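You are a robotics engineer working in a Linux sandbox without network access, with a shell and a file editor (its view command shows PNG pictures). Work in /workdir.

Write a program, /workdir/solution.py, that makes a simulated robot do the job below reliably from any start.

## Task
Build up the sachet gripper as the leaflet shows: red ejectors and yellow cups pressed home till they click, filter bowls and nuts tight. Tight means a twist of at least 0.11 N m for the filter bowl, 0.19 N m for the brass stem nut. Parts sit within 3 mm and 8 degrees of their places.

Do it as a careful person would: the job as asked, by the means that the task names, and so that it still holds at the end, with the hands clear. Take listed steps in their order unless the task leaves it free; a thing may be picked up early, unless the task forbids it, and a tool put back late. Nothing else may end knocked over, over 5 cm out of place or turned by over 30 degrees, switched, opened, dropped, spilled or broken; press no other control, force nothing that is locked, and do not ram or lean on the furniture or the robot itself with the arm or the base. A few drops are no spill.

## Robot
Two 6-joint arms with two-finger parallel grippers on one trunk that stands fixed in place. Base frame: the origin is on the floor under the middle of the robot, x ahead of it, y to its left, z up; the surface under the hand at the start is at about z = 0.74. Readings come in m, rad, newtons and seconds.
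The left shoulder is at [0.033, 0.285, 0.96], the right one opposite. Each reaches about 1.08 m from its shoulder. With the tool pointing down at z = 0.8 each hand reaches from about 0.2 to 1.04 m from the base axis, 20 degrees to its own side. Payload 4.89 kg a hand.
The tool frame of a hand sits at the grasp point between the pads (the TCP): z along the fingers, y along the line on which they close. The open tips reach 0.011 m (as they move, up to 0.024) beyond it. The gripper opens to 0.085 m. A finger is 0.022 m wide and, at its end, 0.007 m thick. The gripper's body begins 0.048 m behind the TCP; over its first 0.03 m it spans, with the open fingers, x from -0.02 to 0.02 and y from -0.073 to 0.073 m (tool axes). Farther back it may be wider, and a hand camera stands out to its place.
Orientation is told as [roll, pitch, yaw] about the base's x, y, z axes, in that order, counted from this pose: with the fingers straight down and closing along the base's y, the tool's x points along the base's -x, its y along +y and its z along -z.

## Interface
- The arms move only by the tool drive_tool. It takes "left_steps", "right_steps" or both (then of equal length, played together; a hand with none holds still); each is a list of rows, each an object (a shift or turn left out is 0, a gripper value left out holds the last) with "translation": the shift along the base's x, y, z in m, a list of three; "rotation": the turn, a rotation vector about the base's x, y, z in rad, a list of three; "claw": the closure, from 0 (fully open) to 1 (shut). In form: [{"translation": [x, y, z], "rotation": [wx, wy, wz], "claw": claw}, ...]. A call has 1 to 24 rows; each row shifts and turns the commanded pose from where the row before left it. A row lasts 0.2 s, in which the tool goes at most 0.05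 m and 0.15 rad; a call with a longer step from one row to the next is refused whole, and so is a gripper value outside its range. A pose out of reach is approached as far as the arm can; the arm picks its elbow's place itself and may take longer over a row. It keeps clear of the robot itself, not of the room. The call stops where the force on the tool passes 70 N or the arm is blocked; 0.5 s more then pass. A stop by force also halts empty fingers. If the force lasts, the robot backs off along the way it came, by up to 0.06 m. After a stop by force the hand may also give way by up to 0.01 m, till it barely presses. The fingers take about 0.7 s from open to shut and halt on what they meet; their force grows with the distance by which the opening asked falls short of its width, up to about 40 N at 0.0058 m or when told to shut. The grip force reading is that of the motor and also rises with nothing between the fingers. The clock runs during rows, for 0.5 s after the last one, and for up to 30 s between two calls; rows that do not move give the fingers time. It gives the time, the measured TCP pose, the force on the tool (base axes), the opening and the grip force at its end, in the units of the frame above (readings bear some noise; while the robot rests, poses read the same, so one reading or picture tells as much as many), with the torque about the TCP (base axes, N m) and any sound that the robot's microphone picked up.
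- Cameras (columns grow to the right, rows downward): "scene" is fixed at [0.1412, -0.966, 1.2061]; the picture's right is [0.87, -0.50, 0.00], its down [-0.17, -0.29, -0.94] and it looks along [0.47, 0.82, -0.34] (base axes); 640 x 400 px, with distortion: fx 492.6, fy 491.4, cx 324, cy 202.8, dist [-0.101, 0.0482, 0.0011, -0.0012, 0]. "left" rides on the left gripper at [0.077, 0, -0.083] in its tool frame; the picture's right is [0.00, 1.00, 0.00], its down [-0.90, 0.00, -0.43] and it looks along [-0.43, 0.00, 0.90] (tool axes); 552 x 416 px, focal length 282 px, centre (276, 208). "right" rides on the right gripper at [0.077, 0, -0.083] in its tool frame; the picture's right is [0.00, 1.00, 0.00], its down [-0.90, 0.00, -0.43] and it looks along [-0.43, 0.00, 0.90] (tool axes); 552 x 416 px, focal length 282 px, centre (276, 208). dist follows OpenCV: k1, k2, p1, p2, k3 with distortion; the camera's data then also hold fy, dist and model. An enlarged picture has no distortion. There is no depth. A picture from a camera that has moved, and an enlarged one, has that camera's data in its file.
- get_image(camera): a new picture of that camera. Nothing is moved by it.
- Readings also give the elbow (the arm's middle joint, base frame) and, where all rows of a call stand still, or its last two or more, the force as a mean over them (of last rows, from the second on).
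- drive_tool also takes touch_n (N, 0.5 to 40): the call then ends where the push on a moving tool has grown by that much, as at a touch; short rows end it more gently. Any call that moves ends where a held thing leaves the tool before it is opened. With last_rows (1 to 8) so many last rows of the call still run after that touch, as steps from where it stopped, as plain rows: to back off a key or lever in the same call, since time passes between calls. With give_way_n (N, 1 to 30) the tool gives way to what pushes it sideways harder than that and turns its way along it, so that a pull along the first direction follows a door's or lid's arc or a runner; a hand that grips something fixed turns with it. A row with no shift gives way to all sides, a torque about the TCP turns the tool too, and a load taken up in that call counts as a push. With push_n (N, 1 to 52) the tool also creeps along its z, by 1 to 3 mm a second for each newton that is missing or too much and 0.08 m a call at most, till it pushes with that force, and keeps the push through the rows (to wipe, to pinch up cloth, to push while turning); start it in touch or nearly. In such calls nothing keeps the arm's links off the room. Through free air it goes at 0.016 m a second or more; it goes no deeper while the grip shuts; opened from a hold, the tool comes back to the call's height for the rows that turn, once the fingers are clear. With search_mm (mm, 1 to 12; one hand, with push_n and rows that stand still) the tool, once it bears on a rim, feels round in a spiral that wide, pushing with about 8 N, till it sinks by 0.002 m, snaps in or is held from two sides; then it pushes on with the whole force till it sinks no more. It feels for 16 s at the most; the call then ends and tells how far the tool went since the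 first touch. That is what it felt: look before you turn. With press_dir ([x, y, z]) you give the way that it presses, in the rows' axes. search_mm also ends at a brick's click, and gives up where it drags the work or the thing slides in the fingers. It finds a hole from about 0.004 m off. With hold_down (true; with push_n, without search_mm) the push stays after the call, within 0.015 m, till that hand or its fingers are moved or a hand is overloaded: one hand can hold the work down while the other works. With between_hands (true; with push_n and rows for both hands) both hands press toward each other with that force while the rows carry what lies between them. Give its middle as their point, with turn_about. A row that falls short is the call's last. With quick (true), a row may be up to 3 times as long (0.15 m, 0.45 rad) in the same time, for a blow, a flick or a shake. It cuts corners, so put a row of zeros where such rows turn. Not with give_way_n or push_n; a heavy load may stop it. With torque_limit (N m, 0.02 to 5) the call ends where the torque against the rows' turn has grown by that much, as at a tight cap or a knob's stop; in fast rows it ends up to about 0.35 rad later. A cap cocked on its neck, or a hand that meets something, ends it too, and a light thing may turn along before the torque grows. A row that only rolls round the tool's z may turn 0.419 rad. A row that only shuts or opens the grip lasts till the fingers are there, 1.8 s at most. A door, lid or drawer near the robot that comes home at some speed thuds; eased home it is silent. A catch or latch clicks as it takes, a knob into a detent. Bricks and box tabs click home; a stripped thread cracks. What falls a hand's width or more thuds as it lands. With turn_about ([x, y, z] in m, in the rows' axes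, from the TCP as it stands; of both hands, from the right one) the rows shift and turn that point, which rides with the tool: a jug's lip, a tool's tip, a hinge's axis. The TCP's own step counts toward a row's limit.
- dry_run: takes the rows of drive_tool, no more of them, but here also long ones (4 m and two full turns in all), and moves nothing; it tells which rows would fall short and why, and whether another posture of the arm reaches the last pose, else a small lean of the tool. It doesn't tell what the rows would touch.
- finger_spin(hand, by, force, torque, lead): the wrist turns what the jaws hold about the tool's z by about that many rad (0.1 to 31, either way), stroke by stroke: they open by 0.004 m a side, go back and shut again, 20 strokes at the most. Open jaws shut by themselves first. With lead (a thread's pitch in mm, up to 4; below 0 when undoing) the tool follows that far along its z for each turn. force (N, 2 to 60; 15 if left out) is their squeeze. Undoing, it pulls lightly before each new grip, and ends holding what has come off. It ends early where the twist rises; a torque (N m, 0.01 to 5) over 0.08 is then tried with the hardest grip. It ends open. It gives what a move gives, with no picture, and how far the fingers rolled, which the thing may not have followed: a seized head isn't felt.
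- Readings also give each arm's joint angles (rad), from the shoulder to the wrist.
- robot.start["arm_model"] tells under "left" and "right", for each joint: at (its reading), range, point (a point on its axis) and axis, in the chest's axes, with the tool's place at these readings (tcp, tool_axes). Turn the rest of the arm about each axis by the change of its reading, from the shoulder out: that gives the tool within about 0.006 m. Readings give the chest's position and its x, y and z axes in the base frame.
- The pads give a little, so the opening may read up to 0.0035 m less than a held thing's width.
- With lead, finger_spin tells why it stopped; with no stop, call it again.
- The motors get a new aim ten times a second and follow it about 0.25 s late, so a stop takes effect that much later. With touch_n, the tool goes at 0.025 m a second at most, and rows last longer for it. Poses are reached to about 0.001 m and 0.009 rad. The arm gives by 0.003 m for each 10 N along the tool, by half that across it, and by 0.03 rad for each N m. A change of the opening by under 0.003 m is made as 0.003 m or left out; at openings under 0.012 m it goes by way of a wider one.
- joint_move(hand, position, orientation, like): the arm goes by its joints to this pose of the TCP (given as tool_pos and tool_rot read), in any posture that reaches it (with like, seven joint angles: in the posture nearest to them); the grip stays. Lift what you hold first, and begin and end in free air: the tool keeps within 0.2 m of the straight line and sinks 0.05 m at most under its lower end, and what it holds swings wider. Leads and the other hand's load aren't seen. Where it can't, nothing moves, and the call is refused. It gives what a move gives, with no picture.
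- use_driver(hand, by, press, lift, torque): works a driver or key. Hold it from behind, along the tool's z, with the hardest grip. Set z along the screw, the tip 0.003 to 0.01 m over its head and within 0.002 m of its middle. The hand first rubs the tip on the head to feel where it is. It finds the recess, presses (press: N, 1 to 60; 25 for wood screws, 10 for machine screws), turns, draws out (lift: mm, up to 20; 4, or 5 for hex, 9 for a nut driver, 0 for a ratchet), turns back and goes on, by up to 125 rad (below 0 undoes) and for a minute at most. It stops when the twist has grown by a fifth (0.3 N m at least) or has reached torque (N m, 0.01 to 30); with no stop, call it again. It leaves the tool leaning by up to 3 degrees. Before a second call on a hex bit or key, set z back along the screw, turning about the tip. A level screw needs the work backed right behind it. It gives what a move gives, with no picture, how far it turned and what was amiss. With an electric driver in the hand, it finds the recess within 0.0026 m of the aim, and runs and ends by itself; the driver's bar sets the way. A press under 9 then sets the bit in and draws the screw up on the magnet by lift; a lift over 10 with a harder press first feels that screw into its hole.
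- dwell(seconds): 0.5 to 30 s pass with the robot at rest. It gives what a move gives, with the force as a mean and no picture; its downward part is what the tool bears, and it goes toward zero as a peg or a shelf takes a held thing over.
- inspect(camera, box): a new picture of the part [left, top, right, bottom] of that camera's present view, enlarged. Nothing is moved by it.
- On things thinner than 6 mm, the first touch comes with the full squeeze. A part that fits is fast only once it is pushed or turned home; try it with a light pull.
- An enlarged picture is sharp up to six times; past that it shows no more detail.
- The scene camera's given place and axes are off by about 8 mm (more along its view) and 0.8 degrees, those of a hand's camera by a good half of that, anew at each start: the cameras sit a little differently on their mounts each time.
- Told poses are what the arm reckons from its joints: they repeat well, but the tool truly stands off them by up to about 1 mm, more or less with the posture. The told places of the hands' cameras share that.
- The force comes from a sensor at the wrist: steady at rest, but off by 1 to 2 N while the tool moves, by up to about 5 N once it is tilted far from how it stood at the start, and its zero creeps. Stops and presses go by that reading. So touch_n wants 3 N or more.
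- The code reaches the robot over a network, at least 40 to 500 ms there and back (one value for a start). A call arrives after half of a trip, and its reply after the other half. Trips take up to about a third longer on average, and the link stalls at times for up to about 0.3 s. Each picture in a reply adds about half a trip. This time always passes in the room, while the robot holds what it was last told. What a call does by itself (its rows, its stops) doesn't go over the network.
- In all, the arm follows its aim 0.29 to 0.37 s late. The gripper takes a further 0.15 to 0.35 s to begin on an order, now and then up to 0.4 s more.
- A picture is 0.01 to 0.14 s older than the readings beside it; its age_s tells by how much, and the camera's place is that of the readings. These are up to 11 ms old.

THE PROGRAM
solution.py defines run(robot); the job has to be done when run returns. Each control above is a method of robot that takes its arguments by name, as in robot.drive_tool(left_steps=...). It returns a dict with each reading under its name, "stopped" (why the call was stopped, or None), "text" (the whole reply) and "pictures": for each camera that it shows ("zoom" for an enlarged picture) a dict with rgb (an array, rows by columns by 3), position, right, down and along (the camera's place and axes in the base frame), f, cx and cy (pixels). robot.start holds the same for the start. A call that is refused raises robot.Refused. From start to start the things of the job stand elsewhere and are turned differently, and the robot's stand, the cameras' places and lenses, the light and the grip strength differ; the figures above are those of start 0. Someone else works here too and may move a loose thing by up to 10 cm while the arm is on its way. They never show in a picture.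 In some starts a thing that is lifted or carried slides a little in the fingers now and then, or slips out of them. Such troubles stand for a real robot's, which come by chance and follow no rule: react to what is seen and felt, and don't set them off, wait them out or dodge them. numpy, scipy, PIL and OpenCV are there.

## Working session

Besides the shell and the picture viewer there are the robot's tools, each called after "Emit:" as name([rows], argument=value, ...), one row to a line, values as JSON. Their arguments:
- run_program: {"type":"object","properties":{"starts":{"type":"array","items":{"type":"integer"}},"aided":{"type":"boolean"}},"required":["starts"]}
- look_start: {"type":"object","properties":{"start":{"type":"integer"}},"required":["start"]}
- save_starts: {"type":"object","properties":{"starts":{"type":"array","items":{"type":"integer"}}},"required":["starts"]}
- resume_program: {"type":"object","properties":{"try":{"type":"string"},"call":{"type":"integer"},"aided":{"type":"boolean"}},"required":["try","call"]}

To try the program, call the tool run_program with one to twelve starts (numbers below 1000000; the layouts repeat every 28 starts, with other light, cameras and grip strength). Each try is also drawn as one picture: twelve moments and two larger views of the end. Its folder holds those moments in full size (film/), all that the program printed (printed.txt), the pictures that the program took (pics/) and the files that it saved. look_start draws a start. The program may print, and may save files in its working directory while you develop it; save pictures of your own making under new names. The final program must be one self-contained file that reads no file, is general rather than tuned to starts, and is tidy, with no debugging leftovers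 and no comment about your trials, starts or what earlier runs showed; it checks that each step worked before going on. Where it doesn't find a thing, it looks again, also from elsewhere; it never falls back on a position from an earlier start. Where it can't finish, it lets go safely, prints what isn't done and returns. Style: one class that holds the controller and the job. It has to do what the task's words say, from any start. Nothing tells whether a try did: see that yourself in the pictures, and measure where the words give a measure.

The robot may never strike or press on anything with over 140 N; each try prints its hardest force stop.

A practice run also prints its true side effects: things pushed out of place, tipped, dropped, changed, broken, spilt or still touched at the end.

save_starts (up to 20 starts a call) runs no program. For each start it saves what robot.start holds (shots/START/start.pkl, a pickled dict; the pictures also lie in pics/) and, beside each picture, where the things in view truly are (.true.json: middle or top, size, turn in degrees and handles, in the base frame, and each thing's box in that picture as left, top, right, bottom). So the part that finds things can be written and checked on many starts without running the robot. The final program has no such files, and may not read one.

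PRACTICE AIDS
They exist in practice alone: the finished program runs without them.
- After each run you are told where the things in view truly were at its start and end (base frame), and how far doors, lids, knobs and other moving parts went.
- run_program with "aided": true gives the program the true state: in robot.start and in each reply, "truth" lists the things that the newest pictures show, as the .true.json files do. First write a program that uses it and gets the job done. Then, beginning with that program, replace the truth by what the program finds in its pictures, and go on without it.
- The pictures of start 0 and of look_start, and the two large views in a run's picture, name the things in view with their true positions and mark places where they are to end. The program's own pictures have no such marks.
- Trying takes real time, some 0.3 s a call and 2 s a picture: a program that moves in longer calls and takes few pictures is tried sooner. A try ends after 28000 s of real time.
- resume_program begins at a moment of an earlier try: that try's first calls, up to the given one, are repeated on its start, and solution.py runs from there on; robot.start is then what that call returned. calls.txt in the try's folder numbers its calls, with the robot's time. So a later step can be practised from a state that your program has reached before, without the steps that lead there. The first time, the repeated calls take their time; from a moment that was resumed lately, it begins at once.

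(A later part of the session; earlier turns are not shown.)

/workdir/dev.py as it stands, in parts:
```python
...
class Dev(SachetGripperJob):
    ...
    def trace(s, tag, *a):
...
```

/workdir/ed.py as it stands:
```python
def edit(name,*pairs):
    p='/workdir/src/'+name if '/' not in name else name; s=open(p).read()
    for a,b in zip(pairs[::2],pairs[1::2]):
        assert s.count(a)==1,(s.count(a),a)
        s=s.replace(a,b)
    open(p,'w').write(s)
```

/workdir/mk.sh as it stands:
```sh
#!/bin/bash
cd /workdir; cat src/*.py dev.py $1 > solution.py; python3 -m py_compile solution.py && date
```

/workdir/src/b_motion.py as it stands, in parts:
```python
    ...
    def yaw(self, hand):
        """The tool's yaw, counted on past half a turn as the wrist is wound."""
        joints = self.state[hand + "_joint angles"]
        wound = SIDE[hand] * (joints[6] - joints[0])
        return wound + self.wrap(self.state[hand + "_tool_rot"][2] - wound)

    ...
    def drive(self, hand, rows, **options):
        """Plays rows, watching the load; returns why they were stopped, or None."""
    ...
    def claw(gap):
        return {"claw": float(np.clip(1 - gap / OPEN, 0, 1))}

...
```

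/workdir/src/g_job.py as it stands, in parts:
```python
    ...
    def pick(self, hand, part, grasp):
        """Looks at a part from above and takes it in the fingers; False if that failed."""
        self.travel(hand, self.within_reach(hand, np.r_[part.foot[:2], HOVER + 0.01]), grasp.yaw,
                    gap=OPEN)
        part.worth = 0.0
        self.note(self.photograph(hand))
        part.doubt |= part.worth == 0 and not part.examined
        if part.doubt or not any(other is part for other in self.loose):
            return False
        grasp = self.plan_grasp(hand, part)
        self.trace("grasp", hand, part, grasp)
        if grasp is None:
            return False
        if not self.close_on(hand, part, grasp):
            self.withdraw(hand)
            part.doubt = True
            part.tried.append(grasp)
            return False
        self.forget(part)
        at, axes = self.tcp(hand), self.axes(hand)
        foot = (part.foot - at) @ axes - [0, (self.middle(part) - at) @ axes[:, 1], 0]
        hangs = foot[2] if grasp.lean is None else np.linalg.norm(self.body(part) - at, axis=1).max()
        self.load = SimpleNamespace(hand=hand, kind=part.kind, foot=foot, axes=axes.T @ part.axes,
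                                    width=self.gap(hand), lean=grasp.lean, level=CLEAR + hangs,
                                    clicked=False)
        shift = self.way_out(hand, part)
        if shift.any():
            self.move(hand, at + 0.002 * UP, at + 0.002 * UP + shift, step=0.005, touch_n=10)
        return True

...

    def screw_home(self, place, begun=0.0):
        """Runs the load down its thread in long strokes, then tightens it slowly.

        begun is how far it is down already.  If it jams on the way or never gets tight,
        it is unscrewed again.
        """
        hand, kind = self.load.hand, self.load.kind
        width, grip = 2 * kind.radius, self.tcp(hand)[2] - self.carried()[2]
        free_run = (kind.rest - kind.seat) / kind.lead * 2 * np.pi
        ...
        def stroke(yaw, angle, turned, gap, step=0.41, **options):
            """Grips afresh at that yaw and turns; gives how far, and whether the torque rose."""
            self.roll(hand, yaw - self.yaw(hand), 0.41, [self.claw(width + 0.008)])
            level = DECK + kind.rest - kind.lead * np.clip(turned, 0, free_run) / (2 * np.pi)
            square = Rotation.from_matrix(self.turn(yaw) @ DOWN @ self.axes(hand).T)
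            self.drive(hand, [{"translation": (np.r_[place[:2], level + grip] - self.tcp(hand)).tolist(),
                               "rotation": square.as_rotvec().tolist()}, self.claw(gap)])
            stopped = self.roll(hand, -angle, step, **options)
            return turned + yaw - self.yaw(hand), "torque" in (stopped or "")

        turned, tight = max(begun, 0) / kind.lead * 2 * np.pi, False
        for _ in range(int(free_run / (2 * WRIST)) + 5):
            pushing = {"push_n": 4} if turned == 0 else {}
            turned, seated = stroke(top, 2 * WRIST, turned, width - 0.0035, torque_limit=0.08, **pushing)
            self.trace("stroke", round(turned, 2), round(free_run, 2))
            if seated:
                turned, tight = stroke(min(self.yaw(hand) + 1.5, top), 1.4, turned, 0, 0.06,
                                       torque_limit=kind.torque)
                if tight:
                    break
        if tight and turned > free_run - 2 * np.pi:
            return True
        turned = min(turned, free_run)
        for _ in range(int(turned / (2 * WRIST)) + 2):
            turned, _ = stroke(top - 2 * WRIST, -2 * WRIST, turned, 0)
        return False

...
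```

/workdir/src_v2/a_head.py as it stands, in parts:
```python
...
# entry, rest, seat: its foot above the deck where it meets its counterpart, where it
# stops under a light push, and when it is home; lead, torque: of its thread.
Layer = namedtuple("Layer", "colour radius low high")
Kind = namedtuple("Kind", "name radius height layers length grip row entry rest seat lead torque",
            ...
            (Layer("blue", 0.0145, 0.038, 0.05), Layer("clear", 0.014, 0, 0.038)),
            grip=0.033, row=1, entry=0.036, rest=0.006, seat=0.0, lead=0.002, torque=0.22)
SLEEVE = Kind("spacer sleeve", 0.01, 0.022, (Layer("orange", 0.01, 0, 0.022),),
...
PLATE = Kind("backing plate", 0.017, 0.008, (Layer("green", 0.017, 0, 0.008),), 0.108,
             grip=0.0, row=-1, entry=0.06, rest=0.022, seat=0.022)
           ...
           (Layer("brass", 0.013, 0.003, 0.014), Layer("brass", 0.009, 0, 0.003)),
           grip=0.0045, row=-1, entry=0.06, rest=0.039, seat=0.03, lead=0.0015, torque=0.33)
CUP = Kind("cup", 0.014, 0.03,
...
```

```bash
cd /workdir; cat src/e_parts.py src/e_stray.py
```

```text
    # ----------------------------------------------------------- standing parts

    def outlines(self, view, things, grow=0.002):
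        size = self.pixel_size(view, np.r_[view.tcp[:2], DECK])
        return self.silhouette(view, map(self.body, things), int(np.ceil(grow / size)))

    def hidden(self, view, level=BENCH):
        """Where something may stand between the camera and a part on that level."""
        return self.fingers(view, 2) | self.outlines(view, [
            thing for thing in self.fixtures(view.hand)
            if thing.foot[2] + thing.kind.height > level + 0.008])

    @staticmethod
    def cell(points):
        """Where points lie on the map of the bench, as pixels."""
        return (np.asarray(points)[..., :2] - CELLS[0, 0]) / CELL

    def map_bench(self, view):
        """Marks where the bench shows: greenish in shade too, unlike all that lies on it."""
        self.colours(view)
        bench = ((view.green > 1.03) & (view.vivid < 0.35) & (view.bright > 0.12)
                 & (view.bright < 1.3) & ~self.hidden(view) & ~self.fingers(view, 10))
        points = np.dstack([CELLS, np.full(self.bare.shape, BENCH + 0.008)])
        self.bare |= self.sample(np.float32(bench), self.project(view, points)) > 0.99

    def in_work_area(self, hand, points):
        """On the bench, before the leaflet, and short of the other kit to the right."""
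        _, labels, stats, _ = cv2.connectedComponentsWithStats(np.uint8(self.bare))
        cells = cv2.findNonZero(np.uint8(labels == stats[1:, 4].argmax() + 1))
        bench = cv2.fillConvexPoly(np.zeros(labels.shape, np.float32), cv2.convexHull(cells), 1)
        inside = self.sample(bench, self.cell(points)) > 0.5
        if len(self.leaflet):
            inside &= points[..., 0] < np.interp(points[..., 1], *self.leaflet.T[::-1], 9, 9)
        return inside & (points[..., 1] > self.site(hand)[1] - 0.55)

    def measure(self, view, part, hidden, span=0.004):
        """Fits a part's outline near its place; says also how well the part fills it."""
        kind = part.kind
        pose, score, shapes = self.sliding(part), self.score(view, kind), self.shapes(kind)
        slack = [0.01, 0.01, 0.1] if kind is PLATE else [0.01, 0.01]
        shift, quality = self.fit(view, score, shapes, pose, slack, hidden, span)
        foot, axes = pose(shift)
        solid = shapes[0][0] @ axes.T + foot
        pixel = self.pixel_size(view, foot)
        inner = self.silhouette(view, [solid])
        near, far = (self.silhouette(view, [solid], int(d / pixel) + k)
                     for d, k in ((0.001, 1), (0.003, 3)))
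        area = cv2.contourArea(cv2.convexHull(self.project(view, solid).astype(np.float32)))
        within, ring = score[inner & ~hidden] > 0.35, far & ~near & ~hidden
        return SimpleNamespace(
            kind=kind, foot=foot, axes=axes, quality=quality, pixel=pixel, mask=near,
            shift=np.linalg.norm(shift[:2]), shown=min(within.size / max(area, 1), 1),
            cover=within.sum() / max(within.size, 1),
            spill=np.sum(score[ring] > 0.45) / max(ring.sum(), 1),
            free=np.sum(view.bench[ring]) / max(ring.sum(), 1))

    def plate_guess(self, view, mask):
        """Centre line of the green patch; along it, the shift at which the holes agree."""
        points = self.on_level(view, np.argwhere(mask)[:, ::-1], BENCH + PLATE_REST + PLATE.height)
        middle = points.mean(0)
        way = np.linalg.eigh(np.cov(points.T))[1][:, 2]
        axes = self.turn(np.arctan2(way[1], way[0]))
        along, across, _ = ((points - middle) @ axes).T
        shift = min(np.arange(-0.1, 0.1, 0.001), key=lambda s: (
            np.mean(np.abs(along - s) > PLATE.length)
            + 10 * np.mean(np.hypot(self.wrap(along - s, PITCH), across) < 0.004)))
        return self.thing(PLATE, middle + axes @ [shift, 0, -PLATE.height], axes)

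    def detect(self, view, kind, hidden, allowed):
        """The parts of one kind that stand on the bench in this picture."""
        score, layer = self.score(view, kind), kind.layers[0]
        mask = (score > (0.6 if kind is FILTER else 0.45)) & ~hidden & allowed
        found = []
        count, labels, stats, middles = cv2.connectedComponentsWithStats(np.uint8(mask))
        for label in range(1, count):
            pixel = self.pixel_size(view, self.on_level(view, middles[label], BENCH + kind.height))
            disc = np.pi * (kind.radius / pixel) ** 2
            blob = labels == label if 0.3 * disc < stats[label, 4] < 20 * disc else None
            for _ in range(3):
                if blob is None or blob.sum() < (2 if kind is PLATE else 0.3) * disc:
                    break
                if kind is PLATE:
                    guesses = [self.plate_guess(view, blob)]
                else:
                    filled = cv2.GaussianBlur(score * blob, (0, 0), 0.8 * kind.radius / pixel)
                    peak = np.unravel_index(filled.argmax(), filled.shape)[::-1]
                    guesses = [self.thing(kind, self.on_level(view, peak, BENCH + up) - up * UP)
                               for up in ((layer.low + kind.height) / 2, kind.height)]
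                seen = max((self.measure(view, guess, hidden, 0.006) for guess in guesses),
                           key=lambda seen: seen.quality + seen.cover)
                blob = blob & ~seen.mask
                seen.sure = (seen.quality * seen.shown * min(seen.cover / 0.7, 1)
                             * (1 - seen.spill) * min(seen.free / 0.5, 1))
                self.trace("candidate", view, seen)
                if (seen.sure > 0.45 and seen.cover > 0.3 and seen.spill < 0.35
                        and self.in_work_area(view.hand, seen.foot[None])[0]
                        and all(np.linalg.norm(seen.foot - other.foot) > 1.8 * kind.radius
                                for other in found)):
                    found.append(seen)
        return found

    def is_gone(self, view, part):
        """Whether the part's place is in plain view and lacks its colour."""
        spot = self.silhouette(view, [self.shapes(part.kind)[0][0] @ part.axes.T + part.foot], 2)
        return (spot.any() and not spot[[0, -1]].any() and not spot[:, [0, -1]].any()
                and np.mean(self.hidden(view, self.body(part)[:, 2].min())[spot]) < 0.1
                and np.mean(self.score(view, part.kind)[spot] > 0.4) < 0.04)

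    def note(self, view, first=False):
        """Brings the loose parts up to date with a wide picture.

        After the first look round, a part that is new or has moved is in doubt.
        """
        self.map_bench(view)
        hidden = self.hidden(view)
        self.loose = [part for part in self.loose if not self.is_gone(view, part)]
        allowed = (self.in_work_area(view.hand, self.ground(view, BENCH + 0.02))
                   & ~self.outlines(view, [part for part in self.loose if part.examined]))
        for kind in (PLATE, BOWL, EJECTOR, SLEEVE, CUP, NUT, FILTER):
            known = [part for part in self.parts(kind) if not part.examined]
            for seen in self.detect(view, kind, hidden, allowed):
                allowed &= ~seen.mask
                apart = [np.linalg.norm((part.foot - seen.foot)[:2]) for part in known]
                if min(apart, default=9) < (1 if kind is PLATE else 0.015):
                    part = known.pop(np.argmin(apart))
                else:
                    part = self.thing(kind, seen.foot)
                    self.loose.append(part)
                part.doubt |= not first and min(apart, default=9) > 0.008
                worth = seen.sure ** 2 / seen.pixel
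                if worth > 0.5 * part.worth:
                    part.foot, part.axes, part.sure, part.worth = (
                        seen.foot, seen.axes, seen.sure, worth)
                if kind is not PLATE:
                    self.bare |= np.linalg.norm(CELLS - part.foot[:2], axis=-1) < kind.radius + 0.01

    def parts(self, kind):
        """The loose parts of a kind, the surest first."""
        return sorted((part for part in self.loose if part.kind is kind),
                      key=lambda part: (part.doubt, -part.sure))

    def forget(self, part):
        self.loose = [other for other in self.loose if other is not part]

    def find_leaflet(self, views):
        """Finds the line on which the leaflet stands behind the block."""
        foot = {}
        for view in map(self.colours, views):
            ground = self.ground(view)
            offset = self.in_block(self.site(view.hand), ground)
            paper = ((view.bright > 1.2) & (view.vivid < 0.2) & ~self.hidden(view)
                     & (offset[..., 0] > 0.1) & (np.abs(offset[..., 1]) < 0.35))
            _, labels, stats, _ = cv2.connectedComponentsWithStats(np.uint8(paper))
            for label in np.flatnonzero(stats[1:, 4] > 400) + 1:
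                x, y, _ = ground[labels == label].T
                for strip in np.unique(np.round(y / 0.01)) if np.ptp(y) > 0.09 else ():
                    nearest = x[np.round(y / 0.01) == strip].min()
                    foot[strip * 0.01] = min(nearest, foot.get(strip * 0.01, 9))
        if len(foot) > 8:
            y, x = np.array(sorted(foot.items())).T
            slope, level = max(((s, c) for s in np.arange(-0.3, 0.3, 0.02) for c in x - s * y),
                               key=lambda line: np.sum(np.abs(x - np.polyval(line, y)) < 0.005))
            on = y[np.abs(x - slope * y - level) < 0.008]
            y = np.arange(on.min() - 0.005, on.max() + 0.01, 0.005)
            self.leaflet = np.c_[slope * y + level, y]

    def survey(self):
        """Finds the block, trues both cameras on it, and lists what is on the bench."""
        views = [self.view(hand, self.robot.start["pictures"][hand]) for hand in SIDE]
        for hand, spots in (("left", ((0.72, 0.24), (0.38, 0.24))),
                            ("right", ((0.38, -0.36), (0.72, -0.36), (0.58, -0.1)))):
            for spot in spots:
                self.travel(hand, [*spot, 1.07], 0.0, gap=OPEN)
                views.append(self.photograph(hand))
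        self.balance(views)
        further = product((0.45, 0.68), (-0.25, 0.0))
        seen = [self.spot_block(view) for view in views]
        while all(site is None for site in seen):
            spot = next(further, None)
            if spot is None:
                raise self.GiveUp("the block was not found")
            self.travel("right", [*spot, 1.0], 0.0)
            seen.append(self.spot_block(self.photograph("right")))
        self.sites["right"] = next(site for site in reversed(seen) if site is not None)
        for hand in ("right", "left"):
            self.calibrate(hand, views)
        self.find_leaflet(views)
        self.bare |= self.block_distance("right", CELLS) < 0.008
        for view in views:
            self.map_bench(view)
        for view in views:
            self.note(view, first=True)
        for kind in STEPS:
            for part in self.parts(kind)[len(self.missing(kind)):]:
                part.doubt = True

    # ------------------------------------------------------------- fallen parts

    def evidence(self, view, colour):
        """What each pixel says for (above 0) or against an unknown part of that colour.

        Gives two pictures: for a part that is lower than the deck, and for one above it.
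        """
        block, *things = self.fixtures(view.hand) + [p for p in self.loose if not p.doubt]
        cover = self.outlines(view, [block], 0.001)
        gain = np.clip(self.paint(view, colour), 0, 1) - 0.4
        for low in (True, False):
            group = [thing for thing in things if (self.middle(thing)[2] < DECK - 0.01) == low]
            alike = [thing for thing in group if thing.kind in (PEDESTAL, FLANGE) and colour in (
                "blue", "clear") or any(layer.colour == colour for layer in thing.kind.layers)]
            shown = ~cover if low else True
            gain[self.outlines(view, group, 0.001) & shown & (gain < 0)] = 0
            gain[self.outlines(view, alike) & shown] = 0
        gain *= ~self.fingers(view, 4) * (1 if colour in HUES else 0.5)
        return np.where(cover, 0, gain), gain

    def strays(self, view, kind):
        """Guesses at parts where a kind's colour shows with nothing known to account for it."""
        gain = self.evidence(view, kind.layers[0].colour)[1]
        mask = (gain > 0.1) & self.in_work_area(view.hand, self.ground(view, BENCH + 0.02))
        mask = cv2.morphologyEx(np.uint8(mask), cv2.MORPH_OPEN, np.ones((3, 3)))
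        _, _, stats, middles = cv2.connectedComponentsWithStats(mask)
        full = 2 * kind.radius * max(2 * kind.length, kind.height, 2 * kind.radius)
        found = []
        for count, pixel in zip(stats[1:, 4], middles[1:]):
            point = self.on_level(view, pixel, DECK + kind.radius)
            if self.block_distance(view.hand, point) > 0.005:
                point = self.on_level(view, pixel, BENCH + kind.radius)
            share = count * self.pixel_size(view, point) ** 2 / full
            if 0.12 < share < 2.5:
                found.append(self.thing(kind, point - UP * kind.height / 2, doubt=True))
                found[-1].sure = min(share, 1 / share)
        return found

    def look_round(self, hand, part):
        """Close pictures of a part's place from three sides; by the block, from outside."""
        point = self.middle(part)
        local = self.in_block(self.site(hand), point)
        if point[2] < DECK and self.block_distance(hand, point) < 0.035:
            outside = np.abs(local) - [BLOCK.radius, BLOCK.length]
            inward = -np.sign(local) * np.exp(outside / 0.01)
            ways = [(self.site(hand)[2] + np.arctan2(inward[1], inward[0]) + roll, 0.12)
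                    for roll in (-1.0, 0.0, 1.0)]
        else:
            ways = [(self.heading(hand, point) + roll, 0.06) for roll in (-2.0, 0.0, 2.0)]
        middle = self.heading(hand, point)
        ways = sorted((middle + self.wrap(yaw - middle), back) for yaw, back in ways)
        views = []
        for yaw, back in ways if self.yaw(hand) < middle else ways[::-1]:
            spot = np.r_[point[:2], HOVER + 0.03] - back * self.turn(yaw)[:, 0]
            self.travel(hand, self.within_reach(hand, spot), yaw, gap=OPEN)
            views.append(self.close_up(hand, self.prism(0.055 + part.kind.length, -0.02, 0.03)
                                       + point))
        return views

    def agreement(self, views, gains, kind, centre, axes, grow=0.0):
        """The evidence within a part's layers, and how much of it there is either way.

        centre is that of the first layer.
        """
        main, last = kind.layers[0], kind.layers[-1]
        foot = centre - axes[:, 2] * (main.low + main.high) / 2
        solids = [self.prism(radius + grow, low - grow * (low == 0),
                             high + grow * (high == kind.height), kind.length) @ axes.T + foot
                  for _, radius, low, high in kind.layers]
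        sums = np.zeros(2)
        for view, layers in zip(views, gains):
            outlines = [self.project(view, solid) for solid in solids]
            frame = view.rgb.shape[1::-1]
            x, y = corner = np.clip(np.min(outlines, (0, 1)), 0, frame).astype(int)
            right, bottom = np.clip(np.max(outlines, (0, 1)) + 2, corner, frame).astype(int)
            labels = np.zeros((bottom - y + 1, right - x + 1), np.uint8)
            nearer = (self.camera(view)[0] - centre) @ axes[:, 2] * (last.low - main.low) > 0
            for number in range(len(solids))[::1 if nearer and last.colour != "clear" else -1]:
                hull = cv2.convexHull(np.int32(np.clip(outlines[number] - corner, -2e3, 2e3) * 16))
                cv2.fillConvexPoly(labels, hull, number + 1, shift=4)
            for number, gain in enumerate(layers, 1):
                values = gain[int(centre[2] > DECK)][y:bottom, x:right][labels[:-1, :-1] == number]
                sums += values.sum(), np.abs(values).sum()
        return sums

    def likeliest_spot(self, views, gains, part):
        """The point near a part's place at which its main colour shows in all pictures."""
        kind, point = part.kind, self.middle(part)
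        size = max(kind.radius, kind.length / 3)
        span = np.arange(-1, 1, size / (0.15 + 1.5 * kind.length)) * (0.05 + kind.length / 2)
        points = np.array(list(product(point[0] + span, point[1] + span,
                                       np.arange(BENCH + 0.004, DECK + 0.1, 0.004))))
        votes = 0
        for view, layers in zip(views, gains):
            blur = 0.6 * size / self.pixel_size(view, point)
            low, high = (self.sample(cv2.GaussianBlur(np.maximum(gain, 0), (0, 0), blur),
                                     self.project(view, points)) for gain in layers[0])
            votes += np.sqrt(np.nan_to_num(np.where(points[:, 2] > DECK, high, low)))
        return points[np.argmax(votes)]

    def settle(self, views, gains, kind, pose, freedom, step, rounds=150):
        """Improves a pose by the numbered freedoms: shifts, then turns, on the base's axes."""
        def changed(parameters):
            change = np.zeros(6)
            change[list(freedom)] = step * parameters
            turn = cv2.Rodrigues(change[3:] / max(kind.length, 0.015))[0]
            return pose[0] + change[:3], turn @ pose[1]

        simplex = np.eye(len(freedom) + 1, len(freedom), -1)
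        best = minimize(lambda p: -self.agreement(views, gains, kind, *changed(p))[0], simplex[0],
                        method="Nelder-Mead",
                        options={"initial_simplex": simplex, "maxfev": rounds, "xatol": 0.02})
        return -best.fun, changed(best.x)

    def shows_collar(self, views, centre):
        """Whether a nut's upper face has the step of its collar."""
        radii, angles = np.meshgrid(np.arange(0.0072, 0.0108, 0.0003), np.arange(48) * np.pi / 24)
        spokes = np.dstack([radii * np.cos(angles), radii * np.sin(angles), 0 * radii + 0.006])
        steps = []
        for view in views:
            pixels = self.project(view, spokes + centre)
            brass = self.sample(cv2.blur(self.paint(view, "brass"), (5, 5)), pixels) > 0.3
            steps += list(np.ptp(self.sample(np.log(view.rgb.mean(-1) + 5), pixels)[brass.all(1)], 1))
        return len(steps) > 10 and np.median(steps) > 0.11

    def resting_poses(self, kind, centre, axes):
        """Poses near that one with the part square, on a known level or not, and their freedoms."""
        lift = (kind.layers[0].low + kind.layers[0].high) / 2
        levels = [BENCH, DECK] + [DECK + PLATE.seat + PLATE.height] * ((PLATE, 0) in self.done)
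        rises = {0: lift}
        if kind is PLATE:
            levels = [BENCH, BENCH + PLATE_REST]
        else:
            rises.update({np.pi / 2: kind.radius, -np.pi / 2: kind.radius, np.pi: kind.height - lift})
        for pitch, rise in rises.items():
            square = self.turn(np.arctan2(*axes[1::-1, 0 if kind is PLATE else 2]), pitch)
            level = min(levels, key=lambda level: abs(level + rise - centre[2]))
            yield (np.r_[centre[:2], level + rise], square), (0, 1, 5)
            yield (centre, square), (0, 1, 2, 5)

    def locate(self, views, part):
        """The foot and axes that agree best with several pictures; None if no such part shows.

        A pose with fewer freedoms is preferred where it does nearly as well.
        """
        kind, main = part.kind, part.kind.layers[0]
        gains = [[self.evidence(view, layer.colour) for layer in kind.layers] for view in views]
        size = max(kind.radius, kind.length / 3)
        if kind is PLATE:
            starts = [self.turn(yaw) for yaw in np.arange(8) * np.pi / 8]
        else:
            starts = [self.turn(0, 0), self.turn(0, np.pi)] + [
                self.turn(yaw, np.pi / 2) for yaw in np.arange(8) * np.pi / 4]
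        spot = self.likeliest_spot(views, gains, part)
        fits = [self.settle(views, gains, kind, (spot, axes), range(6), size / 2) for axes in starts]
        for keep, step in ((4, 0.3), (3, -0.15), (2, 0.08)):
            fits = [self.settle(views, gains, kind, pose, range(6), step * size, 250)
                    for _, pose in sorted(fits, key=lambda fit: -fit[0])[:keep]]
        total, free = max(fits, key=lambda fit: fit[0])
        leeway = 0.015 if kind is PLATE else 0.07 if kind in (BOWL, NUT, CUP) else 0.03
        fits = [(total * (1 - leeway), free)]
        for pose, freedom in self.resting_poses(kind, *free):
            total, pose = self.settle(views, gains, kind, pose, freedom, 0.002)
            fits.append((total * (1 - leeway / 2 * (2 in freedom)), pose))
        centre, axes = max(fits, key=lambda fit: fit[0])[1]
        if kind is NUT and abs(axes[2, 2]) > 0.7:
            sense = -1 if self.shows_collar(views, centre) else 1
            centre, axes = max(fits, key=lambda fit: fit[0] * (sense * fit[1][1][2, 2] > 0.7))[1]
        inside = self.agreement(views, gains, kind, centre, axes)
        around = self.agreement(views, gains, kind, centre, axes, 0.003) - inside
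        seen = inside[0] * self.pixel_size(views[1], centre) ** 2 / (np.pi * kind.radius ** 2)
        self.trace("locate", kind.name, seen, inside[0] / max(inside[1], 1), around[0] / max(around[1], 1))
        if len(kind.layers) == 1 and axes[2, 2] < 0:    # both ends are alike
            axes = axes * [1, -1, -1]
        foot = centre - axes[:, 2] * (main.low + main.high) / 2
        if (seen < 0.25 or inside[0] < 0.4 * inside[1] or around[0] > -0.3 * around[1]
                or self.is_glare(views[0].hand, self.thing(kind, foot, axes))):
            return None
        return foot, axes

    def is_glare(self, hand, part):
        """Glare on the deck looks like a filter element that is partly sunk into the block."""
        points = self.body(part)
        return part.kind is FILTER and np.any((self.block_distance(hand, points) == 0)
                                              & (np.abs(points[:, 2] - DECK + 0.011) < 0.008))

    def examine(self, part):
        """Settles whether a part in doubt is there, and how it lies."""
        point = self.middle(part)
        hand = self.nearer_hand(point)
        self.forget(part)
        for _ in range(2):
            pose = self.locate(self.look_round(hand, part), part)
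            if pose is None:
                return False
            part.foot, part.axes = pose
            if np.linalg.norm(self.middle(part) - point) < 0.03:
                break
        part.doubt, part.examined, part.sure = False, True, 1.0
        self.loose.append(part)
        self.trace("examined", part, part.axes[:, 2])
        return True
```

```bash
cd /workdir; cat src/c_vision.py src/d_block.py
```

```text
    # ---------------------------------------------------------------- pictures

    def view(self, hand, picture):
        return SimpleNamespace(
            hand=hand, picture=picture, paints={}, level=None, tcp=self.tcp(hand),
            axes=self.axes(hand), gap=self.gap(hand),
            rgb=cv2.GaussianBlur(picture["rgb"].astype(np.float32), (0, 0), 0.7))

    def photograph(self, hand):
        return self.view(hand, self.robot.get_image(camera=hand)["pictures"][hand])

    def close_up(self, hand, points, least=150):
        """An enlarged picture that holds the points."""
        whole = self.view(hand, self.robot.start["pictures"][hand])
        pixels = self.project(whole, points)
        low, high = pixels.min(0), pixels.max(0)
        frame = np.array(whole.rgb.shape[1::-1])
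        size = frame * np.clip(max((high - low + 30) / frame), least / frame[0], 1)
        corner = np.clip((low + high - size) / 2, 0, frame - size)
        box = [int(value) for value in (*corner, *(corner + size))]
        return self.view(hand, self.robot.inspect(camera=hand, box=box)["pictures"]["zoom"])

    def camera(self, view, mount=None):
        mount = self.mount[view.hand] if mount is None else mount
        axes = view.axes @ LENS_AXES
        return (view.tcp + view.axes @ LENS + axes @ mount[:3],
                axes @ cv2.Rodrigues(mount[3:6])[0], view.picture["f"] * (1 + mount[6]),
                np.array([view.picture["cx"], view.picture["cy"]]) - 0.5)

    def project(self, view, points, mount=None):
        place, axes, focal, centre = self.camera(view, mount)
        seen = (np.asarray(points) - place) @ axes
        return centre + focal * seen[..., :2] / np.maximum(seen[..., 2:], 0.005)

    def on_level(self, view, pixels, height):
        place, axes, focal, centre = self.camera(view)
        flat = (np.asarray(pixels, float) - centre) / focal
        rays = np.concatenate([flat, np.ones_like(flat[..., :1])], -1) @ axes.T
        return place + rays * (height - place[2]) / np.minimum(rays[..., 2:], -0.01)

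    def pixel_size(self, view, point):
        place, axes, focal, _ = self.camera(view)
        return max((point - place) @ axes[:, 2], 0.02) / focal

    def ground(self, view, height=BENCH):
        rows, columns = np.indices(view.rgb.shape[:2])
        return self.on_level(view, np.stack([columns, rows], -1), height)

    def silhouette(self, view, solids, grow=0):
        mask = np.zeros(view.rgb.shape[:2], np.uint8)
        for solid in solids:
            pixels = np.clip(self.project(view, solid), -5000, 5000).round().astype(np.int32)
            cv2.fillConvexPoly(mask, cv2.convexHull(pixels), 1)
        return cv2.dilate(mask, np.ones((2 * grow + 1,) * 2, np.uint8)) > 0

    def fingers(self, view, grow=0):
        """Where the hand's own fingers are in the picture."""
        half = view.gap / 2
        tip = self.tip(view.gap)
        pad = [(x, y, z) for x in (-0.011, 0.011) for y, z in (
            (half, tip), (half + 0.008, tip), (half, tip - 0.04), (half + 0.02, tip - 0.04))]
        link = [(x, y, z) for x in (-0.02, 0.02) for y, z in (
            (half, tip - 0.038), (half + 0.032, tip - 0.045), (0.008, -0.07), (0.075, -0.07))]
        solids = [np.array(part) * [1, side, 1] @ view.axes.T + view.tcp
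                  for part in (pad, link) for side in (1, -1)]
        return self.silhouette(view, solids, grow)

    def balance(self, views):
        """Takes each camera's colour cast from the bench, which fills most of a wide view."""
        for hand in SIDE:
            colours = []
            for view in (view for view in views if view.hand == hand):
                spot = self.ground(view)[::4, ::4]
                bench = (np.abs(spot[..., 0] - 0.52) < 0.27) & (np.abs(spot[..., 1] + 0.1) < 0.45)
                colour = view.rgb[::4, ::4][bench & ~self.fingers(view, 4)[::4, ::4]]
                colours.append(colour / np.maximum(colour[:, 1:2], 1))
            self.tint[hand] = (np.median(np.vstack(colours), 0) / BENCH_TINT).astype(np.float32)

    def colours(self, view):
        """Adds hue, saturation, and brightness as a multiple of the bench's, to a view."""
        if view.level is None:
            rgb = view.rgb / self.tint[view.hand]
            soft = cv2.GaussianBlur(rgb, (0, 0), 2) + 1
            off = np.linalg.norm(soft / soft[..., 1:2] - BENCH_TINT, axis=-1)
            bench = (off < 0.05) & (soft[..., 1] > 35)
            view.level = np.median(soft[..., 1][bench if bench.mean() > 0.03 else off >= 0])
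            share = (bench & (soft[..., 1] > 0.7 * view.level)).astype(np.float32)
            local = [cv2.blur(cv2.blur(layer, (61, 61)), (61, 61))
                     for layer in (share * soft[..., 1], share)]
            local = (local[0] + 0.02 * view.level) / (local[1] + 0.02)
            view.hue = cv2.cvtColor(rgb / 512, cv2.COLOR_RGB2HSV)[..., 0]
            view.vivid = (rgb.max(-1) - rgb.min(-1)) / (rgb.max(-1) + 0.15 * view.level)
            view.bright = rgb.mean(-1) / (local * BENCH_TINT.mean())
            view.warm, view.cold = ((rgb[..., k] + 10) / (rgb[..., 1] + 10) for k in (0, 2))
            view.green = 2 * soft[..., 1] / (soft[..., 0] + soft[..., 2])
            view.bench = (off < 0.06) & (view.bright < 1.25) | (view.bright < 0.6)
        return view

    def whiteness(self, view):
        """White against the bench and, on the block, against the pale deck."""
        ahead = self.on_level(view, np.array(view.bright.shape[::-1]) / [2, 3], BENCH + 0.03)
        size = int(0.02 / self.pixel_size(view, ahead)) | 1
        bright = view.bright + 0.05
        bright /= np.clip(cv2.morphologyEx(cv2.blur(bright, (3, 3)), cv2.MORPH_OPEN,
                                           np.ones((size, size))) + 0.08, 0.75, 1.1)
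        white = np.clip(np.log(bright) / 0.55 + 3 * (view.warm - 0.92), -0.3, 1.6)
        block = self.body(self.fixtures(view.hand)[0])
        deck = self.silhouette(view, [block[block[:, 2] > DECK - 0.001]])
        if deck[::4, ::4].any():
            grey = view.rgb.mean(-1)
            nearest = ndimage.distance_transform_edt(~deck[::4, ::4], return_distances=False,
                                                     return_indices=True)
            around = cv2.medianBlur(grey[::4, ::4][tuple(nearest)].astype(np.uint8),
                                    min(3 * size // 4 | 1, 99))
            around = cv2.resize(around.astype(np.float32), grey.shape[::-1])
            white[self.silhouette(view, [block], 1)] = 0
            white[deck] = np.clip(np.log((grey + 5) / (around + 5)) / 0.25, -0.3, 1.6)[deck]
        return np.where(view.vivid < 0.25, white, 0)

    def paint(self, view, colour):
        """How much each pixel has that colour, from 0 to about 1."""
        if colour not in view.paints:
            self.colours(view)
            if colour == "white":
                paint = self.whiteness(view)
            elif colour == "clear":
                paint = np.clip((view.cold - 1.025) / 0.06, 0, 1) * (view.bright > 0.5)
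            else:
                hue, width = HUES[colour]
                paint = (np.minimum(view.vivid / 0.7, 1.1)
                         * np.exp(-(self.wrap(view.hue - hue, 360) / width) ** 4))
            view.paints[colour] = paint.astype(np.float32)
        return view.paints[colour]

    def score(self, view, kind):
        """How much each pixel looks like the inside of that kind's outline."""
        score = self.paint(view, kind.layers[0].colour)
        return np.maximum(score, np.clip(self.paint(view, "white"), 0, 1)) if kind is CUP else score

    def shapes(self, kind):
        """Convex outlines of a part about its foot, with -1 for holes."""
        _, radius, low, high = kind.layers[0]
        shapes = [(self.prism(radius, low, kind.height if kind is CUP else high, kind.length), 1)]
        if kind is PLATE:
            hole = self.prism(STEM.radius, high, high)
            shapes += [(hole + [k * PITCH, 0, 0], -1) for k in (-1, 0, 1)]
        if kind is FILTER:
            shapes.append((self.prism(0.0056, high, high), 1))
        return shapes

    @staticmethod
    def sample(image, pixels):
        return ndimage.map_coordinates(image, [pixels[..., 1], pixels[..., 0]], order=1,
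                                       mode="constant", cval=np.nan)

    def edges(self, view, score, hidden, solid, sign, span):
        """Walks round a solid's outline and finds the nearest falling edge across it."""
        hull = cv2.convexHull(self.project(view, solid).astype(np.float32))[:, 0].astype(float)
        sides = np.roll(hull, -1, 0) - hull
        lengths = np.linalg.norm(sides, axis=1) + 1e-9
        ends = np.cumsum(lengths)
        count = int(np.clip(ends[-1] / 4, 24, 120))
        along = (np.arange(count) + 0.5) * ends[-1] / count
        side = np.searchsorted(ends, along)
        spots = hull[side] + sides[side] * (1 - (ends[side] - along) / lengths[side])[:, None]
        normals = sides[side][:, ::-1] * [1, -1] / lengths[side][:, None]
        normals *= np.sign(((spots - hull.mean(0)) * normals).sum(1))[:, None]
        offsets = np.arange(-span - 3, span + 3.01, 0.5)
        profile = self.sample(score, spots[:, None] + offsets[:, None] * normals[:, None])
        shown = ~np.isnan(profile).any(1) & (self.sample(hidden, spots) < 0.5)
        slope = -sign * ndimage.gaussian_filter1d(np.nan_to_num(profile), 2.5, order=1) * 10
        best = np.argmax((slope * np.exp(-(offsets / (1.5 * span)) ** 2))[:, 5:-5], 1) + 5
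        before, peak, after = (slope[np.arange(count), best + k] for k in (-1, 0, 1))
        fine = np.clip(0.5 * (after - before) / np.maximum(2 * peak - before - after, 1e-6), -1, 1)
        reach = (spots * normals).sum(1) + offsets[best] + 0.5 * fine
        weight = np.where(peak > 0.12, np.sqrt(np.clip(peak / 0.6, 0, 1)), 0)
        return normals[shown], reach[shown], weight[shown]

    def sliding(self, thing):
        """The poses of a thing that is shifted over its support and, if it is long, turned."""
        return lambda p: (thing.foot + [p[0], p[1], 0],
                          self.turn(p[2]) @ thing.axes if len(p) > 2 else thing.axes)

    def fit(self, view, score, shapes, pose, slack, hidden=None, span=0.004):
        """Fits outlines to the edges of a score picture.

        pose(parameters) gives foot and axes; slack is how far each may stray from zero.
        Returns the parameters and the share of the visible outline that agrees.
        """
        hidden = np.float32(self.fingers(view) if hidden is None else hidden)
        parameters = np.zeros(len(slack) + 1)       # the last one widens the outline
        pixel = self.pixel_size(view, pose(parameters[:-1])[0])
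        unit = max(0.0003 / pixel, 0.5)

        def solids(parameters):
            foot, axes = pose(parameters[:-1])
            return [points @ axes.T + foot for points, _ in shapes]

        def misses(parameters):
            return np.concatenate([
                reach - (normals @ self.project(view, solid).T).max(1, initial=-1e9)
                - sign * parameters[-1] for solid, (normals, reach, _), (_, sign)
                in zip(solids(parameters), found, shapes)]) / unit

        def cost(parameters):
            miss = misses(parameters)
            return np.r_[weight * np.sign(miss) * np.sqrt(np.log1p(miss ** 2)),
                         parameters / np.r_[slack, unit / 2]]

        for share in (1, 0.5, 0.3):
            found = [self.edges(view, score, hidden, solid, sign, max(share * span / pixel, 2))
                     for solid, (_, sign) in zip(solids(parameters), shapes)]
            weight = np.concatenate([edge[2] for edge in found])
            if np.count_nonzero(weight) < 8:
                return np.zeros(len(slack)), 0.0
            parameters = least_squares(cost, parameters, x_scale=np.r_[slack, 5], method="lm",
                                       max_nfev=60, xtol=1e-4, ftol=1e-4).x
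        return parameters[:-1], float(np.mean((np.abs(misses(parameters)) < 2.2) & (weight > 0)))
    # ------------------------------------------------- the block and the cameras

    def spot_block(self, view):
        """The block's x, y, yaw from its pattern of dark bosses and holes, or None."""
        grey = view.rgb.mean(-1)
        size = int(0.036 / self.pixel_size(view, self.on_level(view, [276, 100], DECK))) | 1
        around = cv2.morphologyEx(grey, cv2.MORPH_CLOSE, np.ones((size, size), np.uint8))
        dark = (grey < 0.55 * around) & (around > self.colours(view).level) & (view.vivid < 0.4)
        _, _, stats, middles = cv2.connectedComponentsWithStats(dark.astype(np.uint8))
        spots = self.on_level(view, middles[1:], DECK + 0.003)
        widths = np.sqrt(stats[1:, 4] * 4 / np.pi) * [self.pixel_size(view, p) for p in spots]
        bosses = spots[(widths > 0.015) & (widths < 0.03), :2]
        holes = spots[(widths > 0.006) & (widths < 0.015), :2]
        for one, other in permutations(bosses, 2):
            line, middle = other - one, (one + other) / 2
            if abs(np.linalg.norm(line) - 2 * PITCH) > 0.012:
                continue
            yaw = np.arctan2(-line[0], line[1])
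            site = np.r_[middle - ROW * np.array([np.cos(yaw), np.sin(yaw)]), yaw]
            wanted = self.on_block(site, [[0, k * PITCH, 0] for k in (-1, 0, 1)])[:, :2]
            hits = sum(np.any(np.linalg.norm(holes - p, axis=1) < 0.006) for p in wanted)
            if hits >= 2 and np.linalg.norm(bosses - middle, axis=1).min() < 0.006:
                return site
        return None

    def landmarks(self, view, site):
        """The pixels of those bosses and holes that show clearly, by their number."""
        score = -np.clip(view.rgb.mean(-1) / np.percentile(view.rgb.mean(-1), 85), 0, 1)
        boss, hole = self.prism(BOSS.radius, -0.005, 0.005), self.prism(0.0058, 0, 0)
        found = {}
        for number, mark in enumerate(self.on_block(site, MARKS)):
            shape = [(boss if MARKS[number, 0] else hole, 1)]
            pose = self.sliding(self.thing(BOSS, mark))
            shift, quality = self.fit(view, score, shape, pose, [0.01, 0.01])
            if quality > 0.7:
                found[number] = self.project(view, pose(shift)[0])
        return found

    def solve_mount(self, hand, views, sites):
        """Finds how the camera sits on the hand, and the block, from views all round it."""
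        spread = np.r_[[0.006] * 3, [0.015] * 3, 0.002, [9.0] * 3, [0.0003] * 12]

        def misses(unknown):
            # Light shifts each mark a little, alike in all views: the last 12 unknowns.
            marks = MARKS + np.c_[unknown[10:].reshape(6, 2), np.zeros(6)]
            points = self.on_block(unknown[7:10], marks)
            return np.concatenate([
                (self.project(view, points[list(found)], unknown[:7]) - list(found.values()))
                .ravel() * self.pixel_size(view, points[2]) for view, found in marked]) / 0.0003

        def cost(unknown, robust):
            miss = misses(unknown)
            return np.r_[np.sign(miss) * np.sqrt(np.log1p(miss ** 2)) if robust else miss,
                         unknown / spread]

        unknown = np.r_[self.mount[hand], np.mean(sites, 0), np.zeros(12)]
        for _ in range(2):
            marked = [(view, self.landmarks(view, site)) for view, site in zip(views, sites)]
            marked = [(view, found) for view, found in marked if len(found) >= 3]
            if len(marked) < 4:
                return False
            for robust in (False, True):
                unknown = least_squares(cost, unknown, x_scale=0.01, args=(robust,)).x
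            self.mount[hand], sites = unknown[:7], [unknown[7:10]] * len(views)
        self.sites[hand] = unknown[7:10]
        self.trace("mount", hand, unknown[:10], np.std(misses(unknown)), len(misses(unknown)) // 2)
        return np.median(np.abs(misses(unknown))) < 2

    def calibrate(self, hand, views):
        """Photographs the block from several heights and sides; views are wide ones to add."""
        seen = [(view, self.spot_block(view)) for view in views if view.hand == hand]
        seen = [(view, site) for view, site in seen if site is not None]
        rounds = (((0.0, 0.07, 0.0), (0.0, 0.0, 1.4), (0.0, 0.02, 2.7), (0.0, 0.0, -1.4),
                   (0.0, 0.02, -2.7), (-0.05, 0.0, 0.0), (0.05, 0.0, 0.0)),
                  ((0.0, 0.06, -2.0), (0.03, 0.04, -0.7), (-0.03, 0.04, 0.7), (0.0, 0.06, 2.0)))
        for poses in rounds:
            for aside, height, roll in poses:
                site = self.site(hand)
                point = self.within_reach(
                    hand, self.on_block(site, [ROW / 2, aside, HOVER - DECK + height]))
                self.travel(hand, point, gap=OPEN)
                self.roll(hand, self.heading(hand, point) + roll - self.yaw(hand), 0.41)
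                view = self.close_up(hand, self.on_block(
                    site, list(product((-0.014, 0.056), (-0.097, 0.097), (0, 0.01)))))
                found = self.spot_block(view)
                seen.append((view, site if found is None else found))
            if self.solve_mount(hand, *zip(*seen)):
                return
        raise self.GiveUp(f"the {hand} camera does not show the block clearly")
```

```bash
cd /workdir; cp -r src src_v3; cat ed.py; python3 - <<'E'
from ed import edit
edit('src/a_head.py',
 "lead=0.002, torque=0.22)","lead=0.002, torque=0.11)",
 "lead=0.0015, torque=0.33)","lead=0.0015, torque=0.19)",
 "and when it is home; lead, torque: of its thread.","and when it is home;\n# lead: of its thread; torque: the twist, in N m, from which it counts as tight.")
edit('src/b_motion.py',
'''    @staticmethod
    def tip(gap):''','''    def twist(self, hand):
        return self.state[hand + "_moment"][2]

    @staticmethod
    def tip(gap):''')
edit('src/e_parts.py',
'''                if kind is not PLATE:
                    self.bare |=''','''                if kind is not PLATE and not part.doubt:
                    self.bare |=''')
edit('src/g_job.py',
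'''    def screw_home(self, place, begun=0.0):''','''    def is_tight(self):
        """Turns the load on in small steps till the twist, read at rest, is well over its due."""
        load = self.load
        for _ in range(8):
            self.drive(load.hand, [{"rotation": [0, 0, -0.035]}, {}, {}])
            self.trace("twist", load.kind.name, self.twist(load.hand) - load.tare)
            if self.twist(load.hand) - load.tare > load.kind.torque + 0.06:
                return True
        return False

    def screw_home(self, place, begun=0.0):''',
'''[self.claw(width + 0.008)])
''','''[self.claw(width + 0.008)])
            self.load.tare = self.twist(hand)
''',
'''                turned, tight = stroke(min(self.yaw(hand) + 1.5, top), 1.4, turned, 0, 0.06,
                                       torque_limit=kind.torque)
                if tight:
                    break
''','''                turned, firm = stroke(min(self.yaw(hand) + 1.7, top), 1.4, turned, 0, 0.06,
                                      torque_limit=kind.torque + 0.12)
                tight = firm and self.is_tight()
                if tight:
                    break
''',
"clicked=False)","clicked=False, tare=0.0)")
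E
grep -n "self.trace" src/*.py | cut -c1-170; awk 'length>100' src/*.py | wc -l; awk 'length>102 {print FILENAME": "FNR": "length}' src/*.py
```

```text
def edit(name,*pairs):
    p='/workdir/src/'+name if '/' not in name else name; s=open(p).read()
    for a,b in zip(pairs[::2],pairs[1::2]):
        assert s.count(a)==1,(s.count(a),a)
        s=s.replace(a,b)
    open(p,'w').write(s)
src/d_block.py:66:        self.trace("mount", hand, unknown[:10], np.std(misses(unknown)), len(misses(unknown)) // 2)
src/e_parts.py:95:                self.trace("candidate", view, seen)
src/e_stray.py:173:        self.trace("locate", kind.name, seen, inside[0] / max(inside[1], 1), around[0] / max(around[1], 1))
src/e_stray.py:202:        self.trace("examined", part, part.axes[:, 2])
src/g_job.py:9:            self.trace("look", view, seen, seen.foot - part.foot)
src/g_job.py:45:        self.trace("grasp", hand, part, grasp)
src/g_job.py:128:        self.trace("rest", part, yaw, pitch)
src/g_job.py:164:            self.trace("enter", kind.name, round(self.height() - kind.rest, 4))
src/g_job.py:173:        self.trace("snap", self.load.clicked, round(self.height() - self.load.kind.seat, 4))
src/g_job.py:181:            self.trace("twist", load.kind.name, self.twist(load.hand) - load.tare)
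src/g_job.py:212:            self.trace("stroke", round(turned, 2), round(free_run, 2))
src/g_job.py:239:            self.trace("fitted", view, seen, seen.foot - goal.foot)
src/g_job.py:281:            self.trace("guesses", view.id, *guesses)
src/g_job.py:334:                self.trace("dropped")
15
src/e_stray.py: 173: 107
src/f_plan.py: 103: 103
src/f_plan.py: 161: 103
src/g_job.py: 157: 105
src/g_job.py: 203: 105
src/g_job.py: 211: 105
src/g_job.py: 266: 104
```

```bash
cd /workdir; sed -i 's/^SEED=5/SEED=6/' x_inj.py; ./mk.sh x_inj.py; cat lg.sh
```

```text
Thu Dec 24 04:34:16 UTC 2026
#!/bin/bash
# unusual events of runs
for d in runs/$1*; do echo "== $d"; grep -v "^\[[0-9]* [0-9]*s\]   \. " $d/log.txt | grep -v "\] look \|\] stroke \|\] snap True\|\] fitted \|\] enter .* -0\.0\|\] enter .* -\?0\.000\|\] enter .* 0\.0$\|\] mount\|\] leaflet\|\] loose\|pitch=0.0 lean=None" | cut -c1-${2:-200}; done
```

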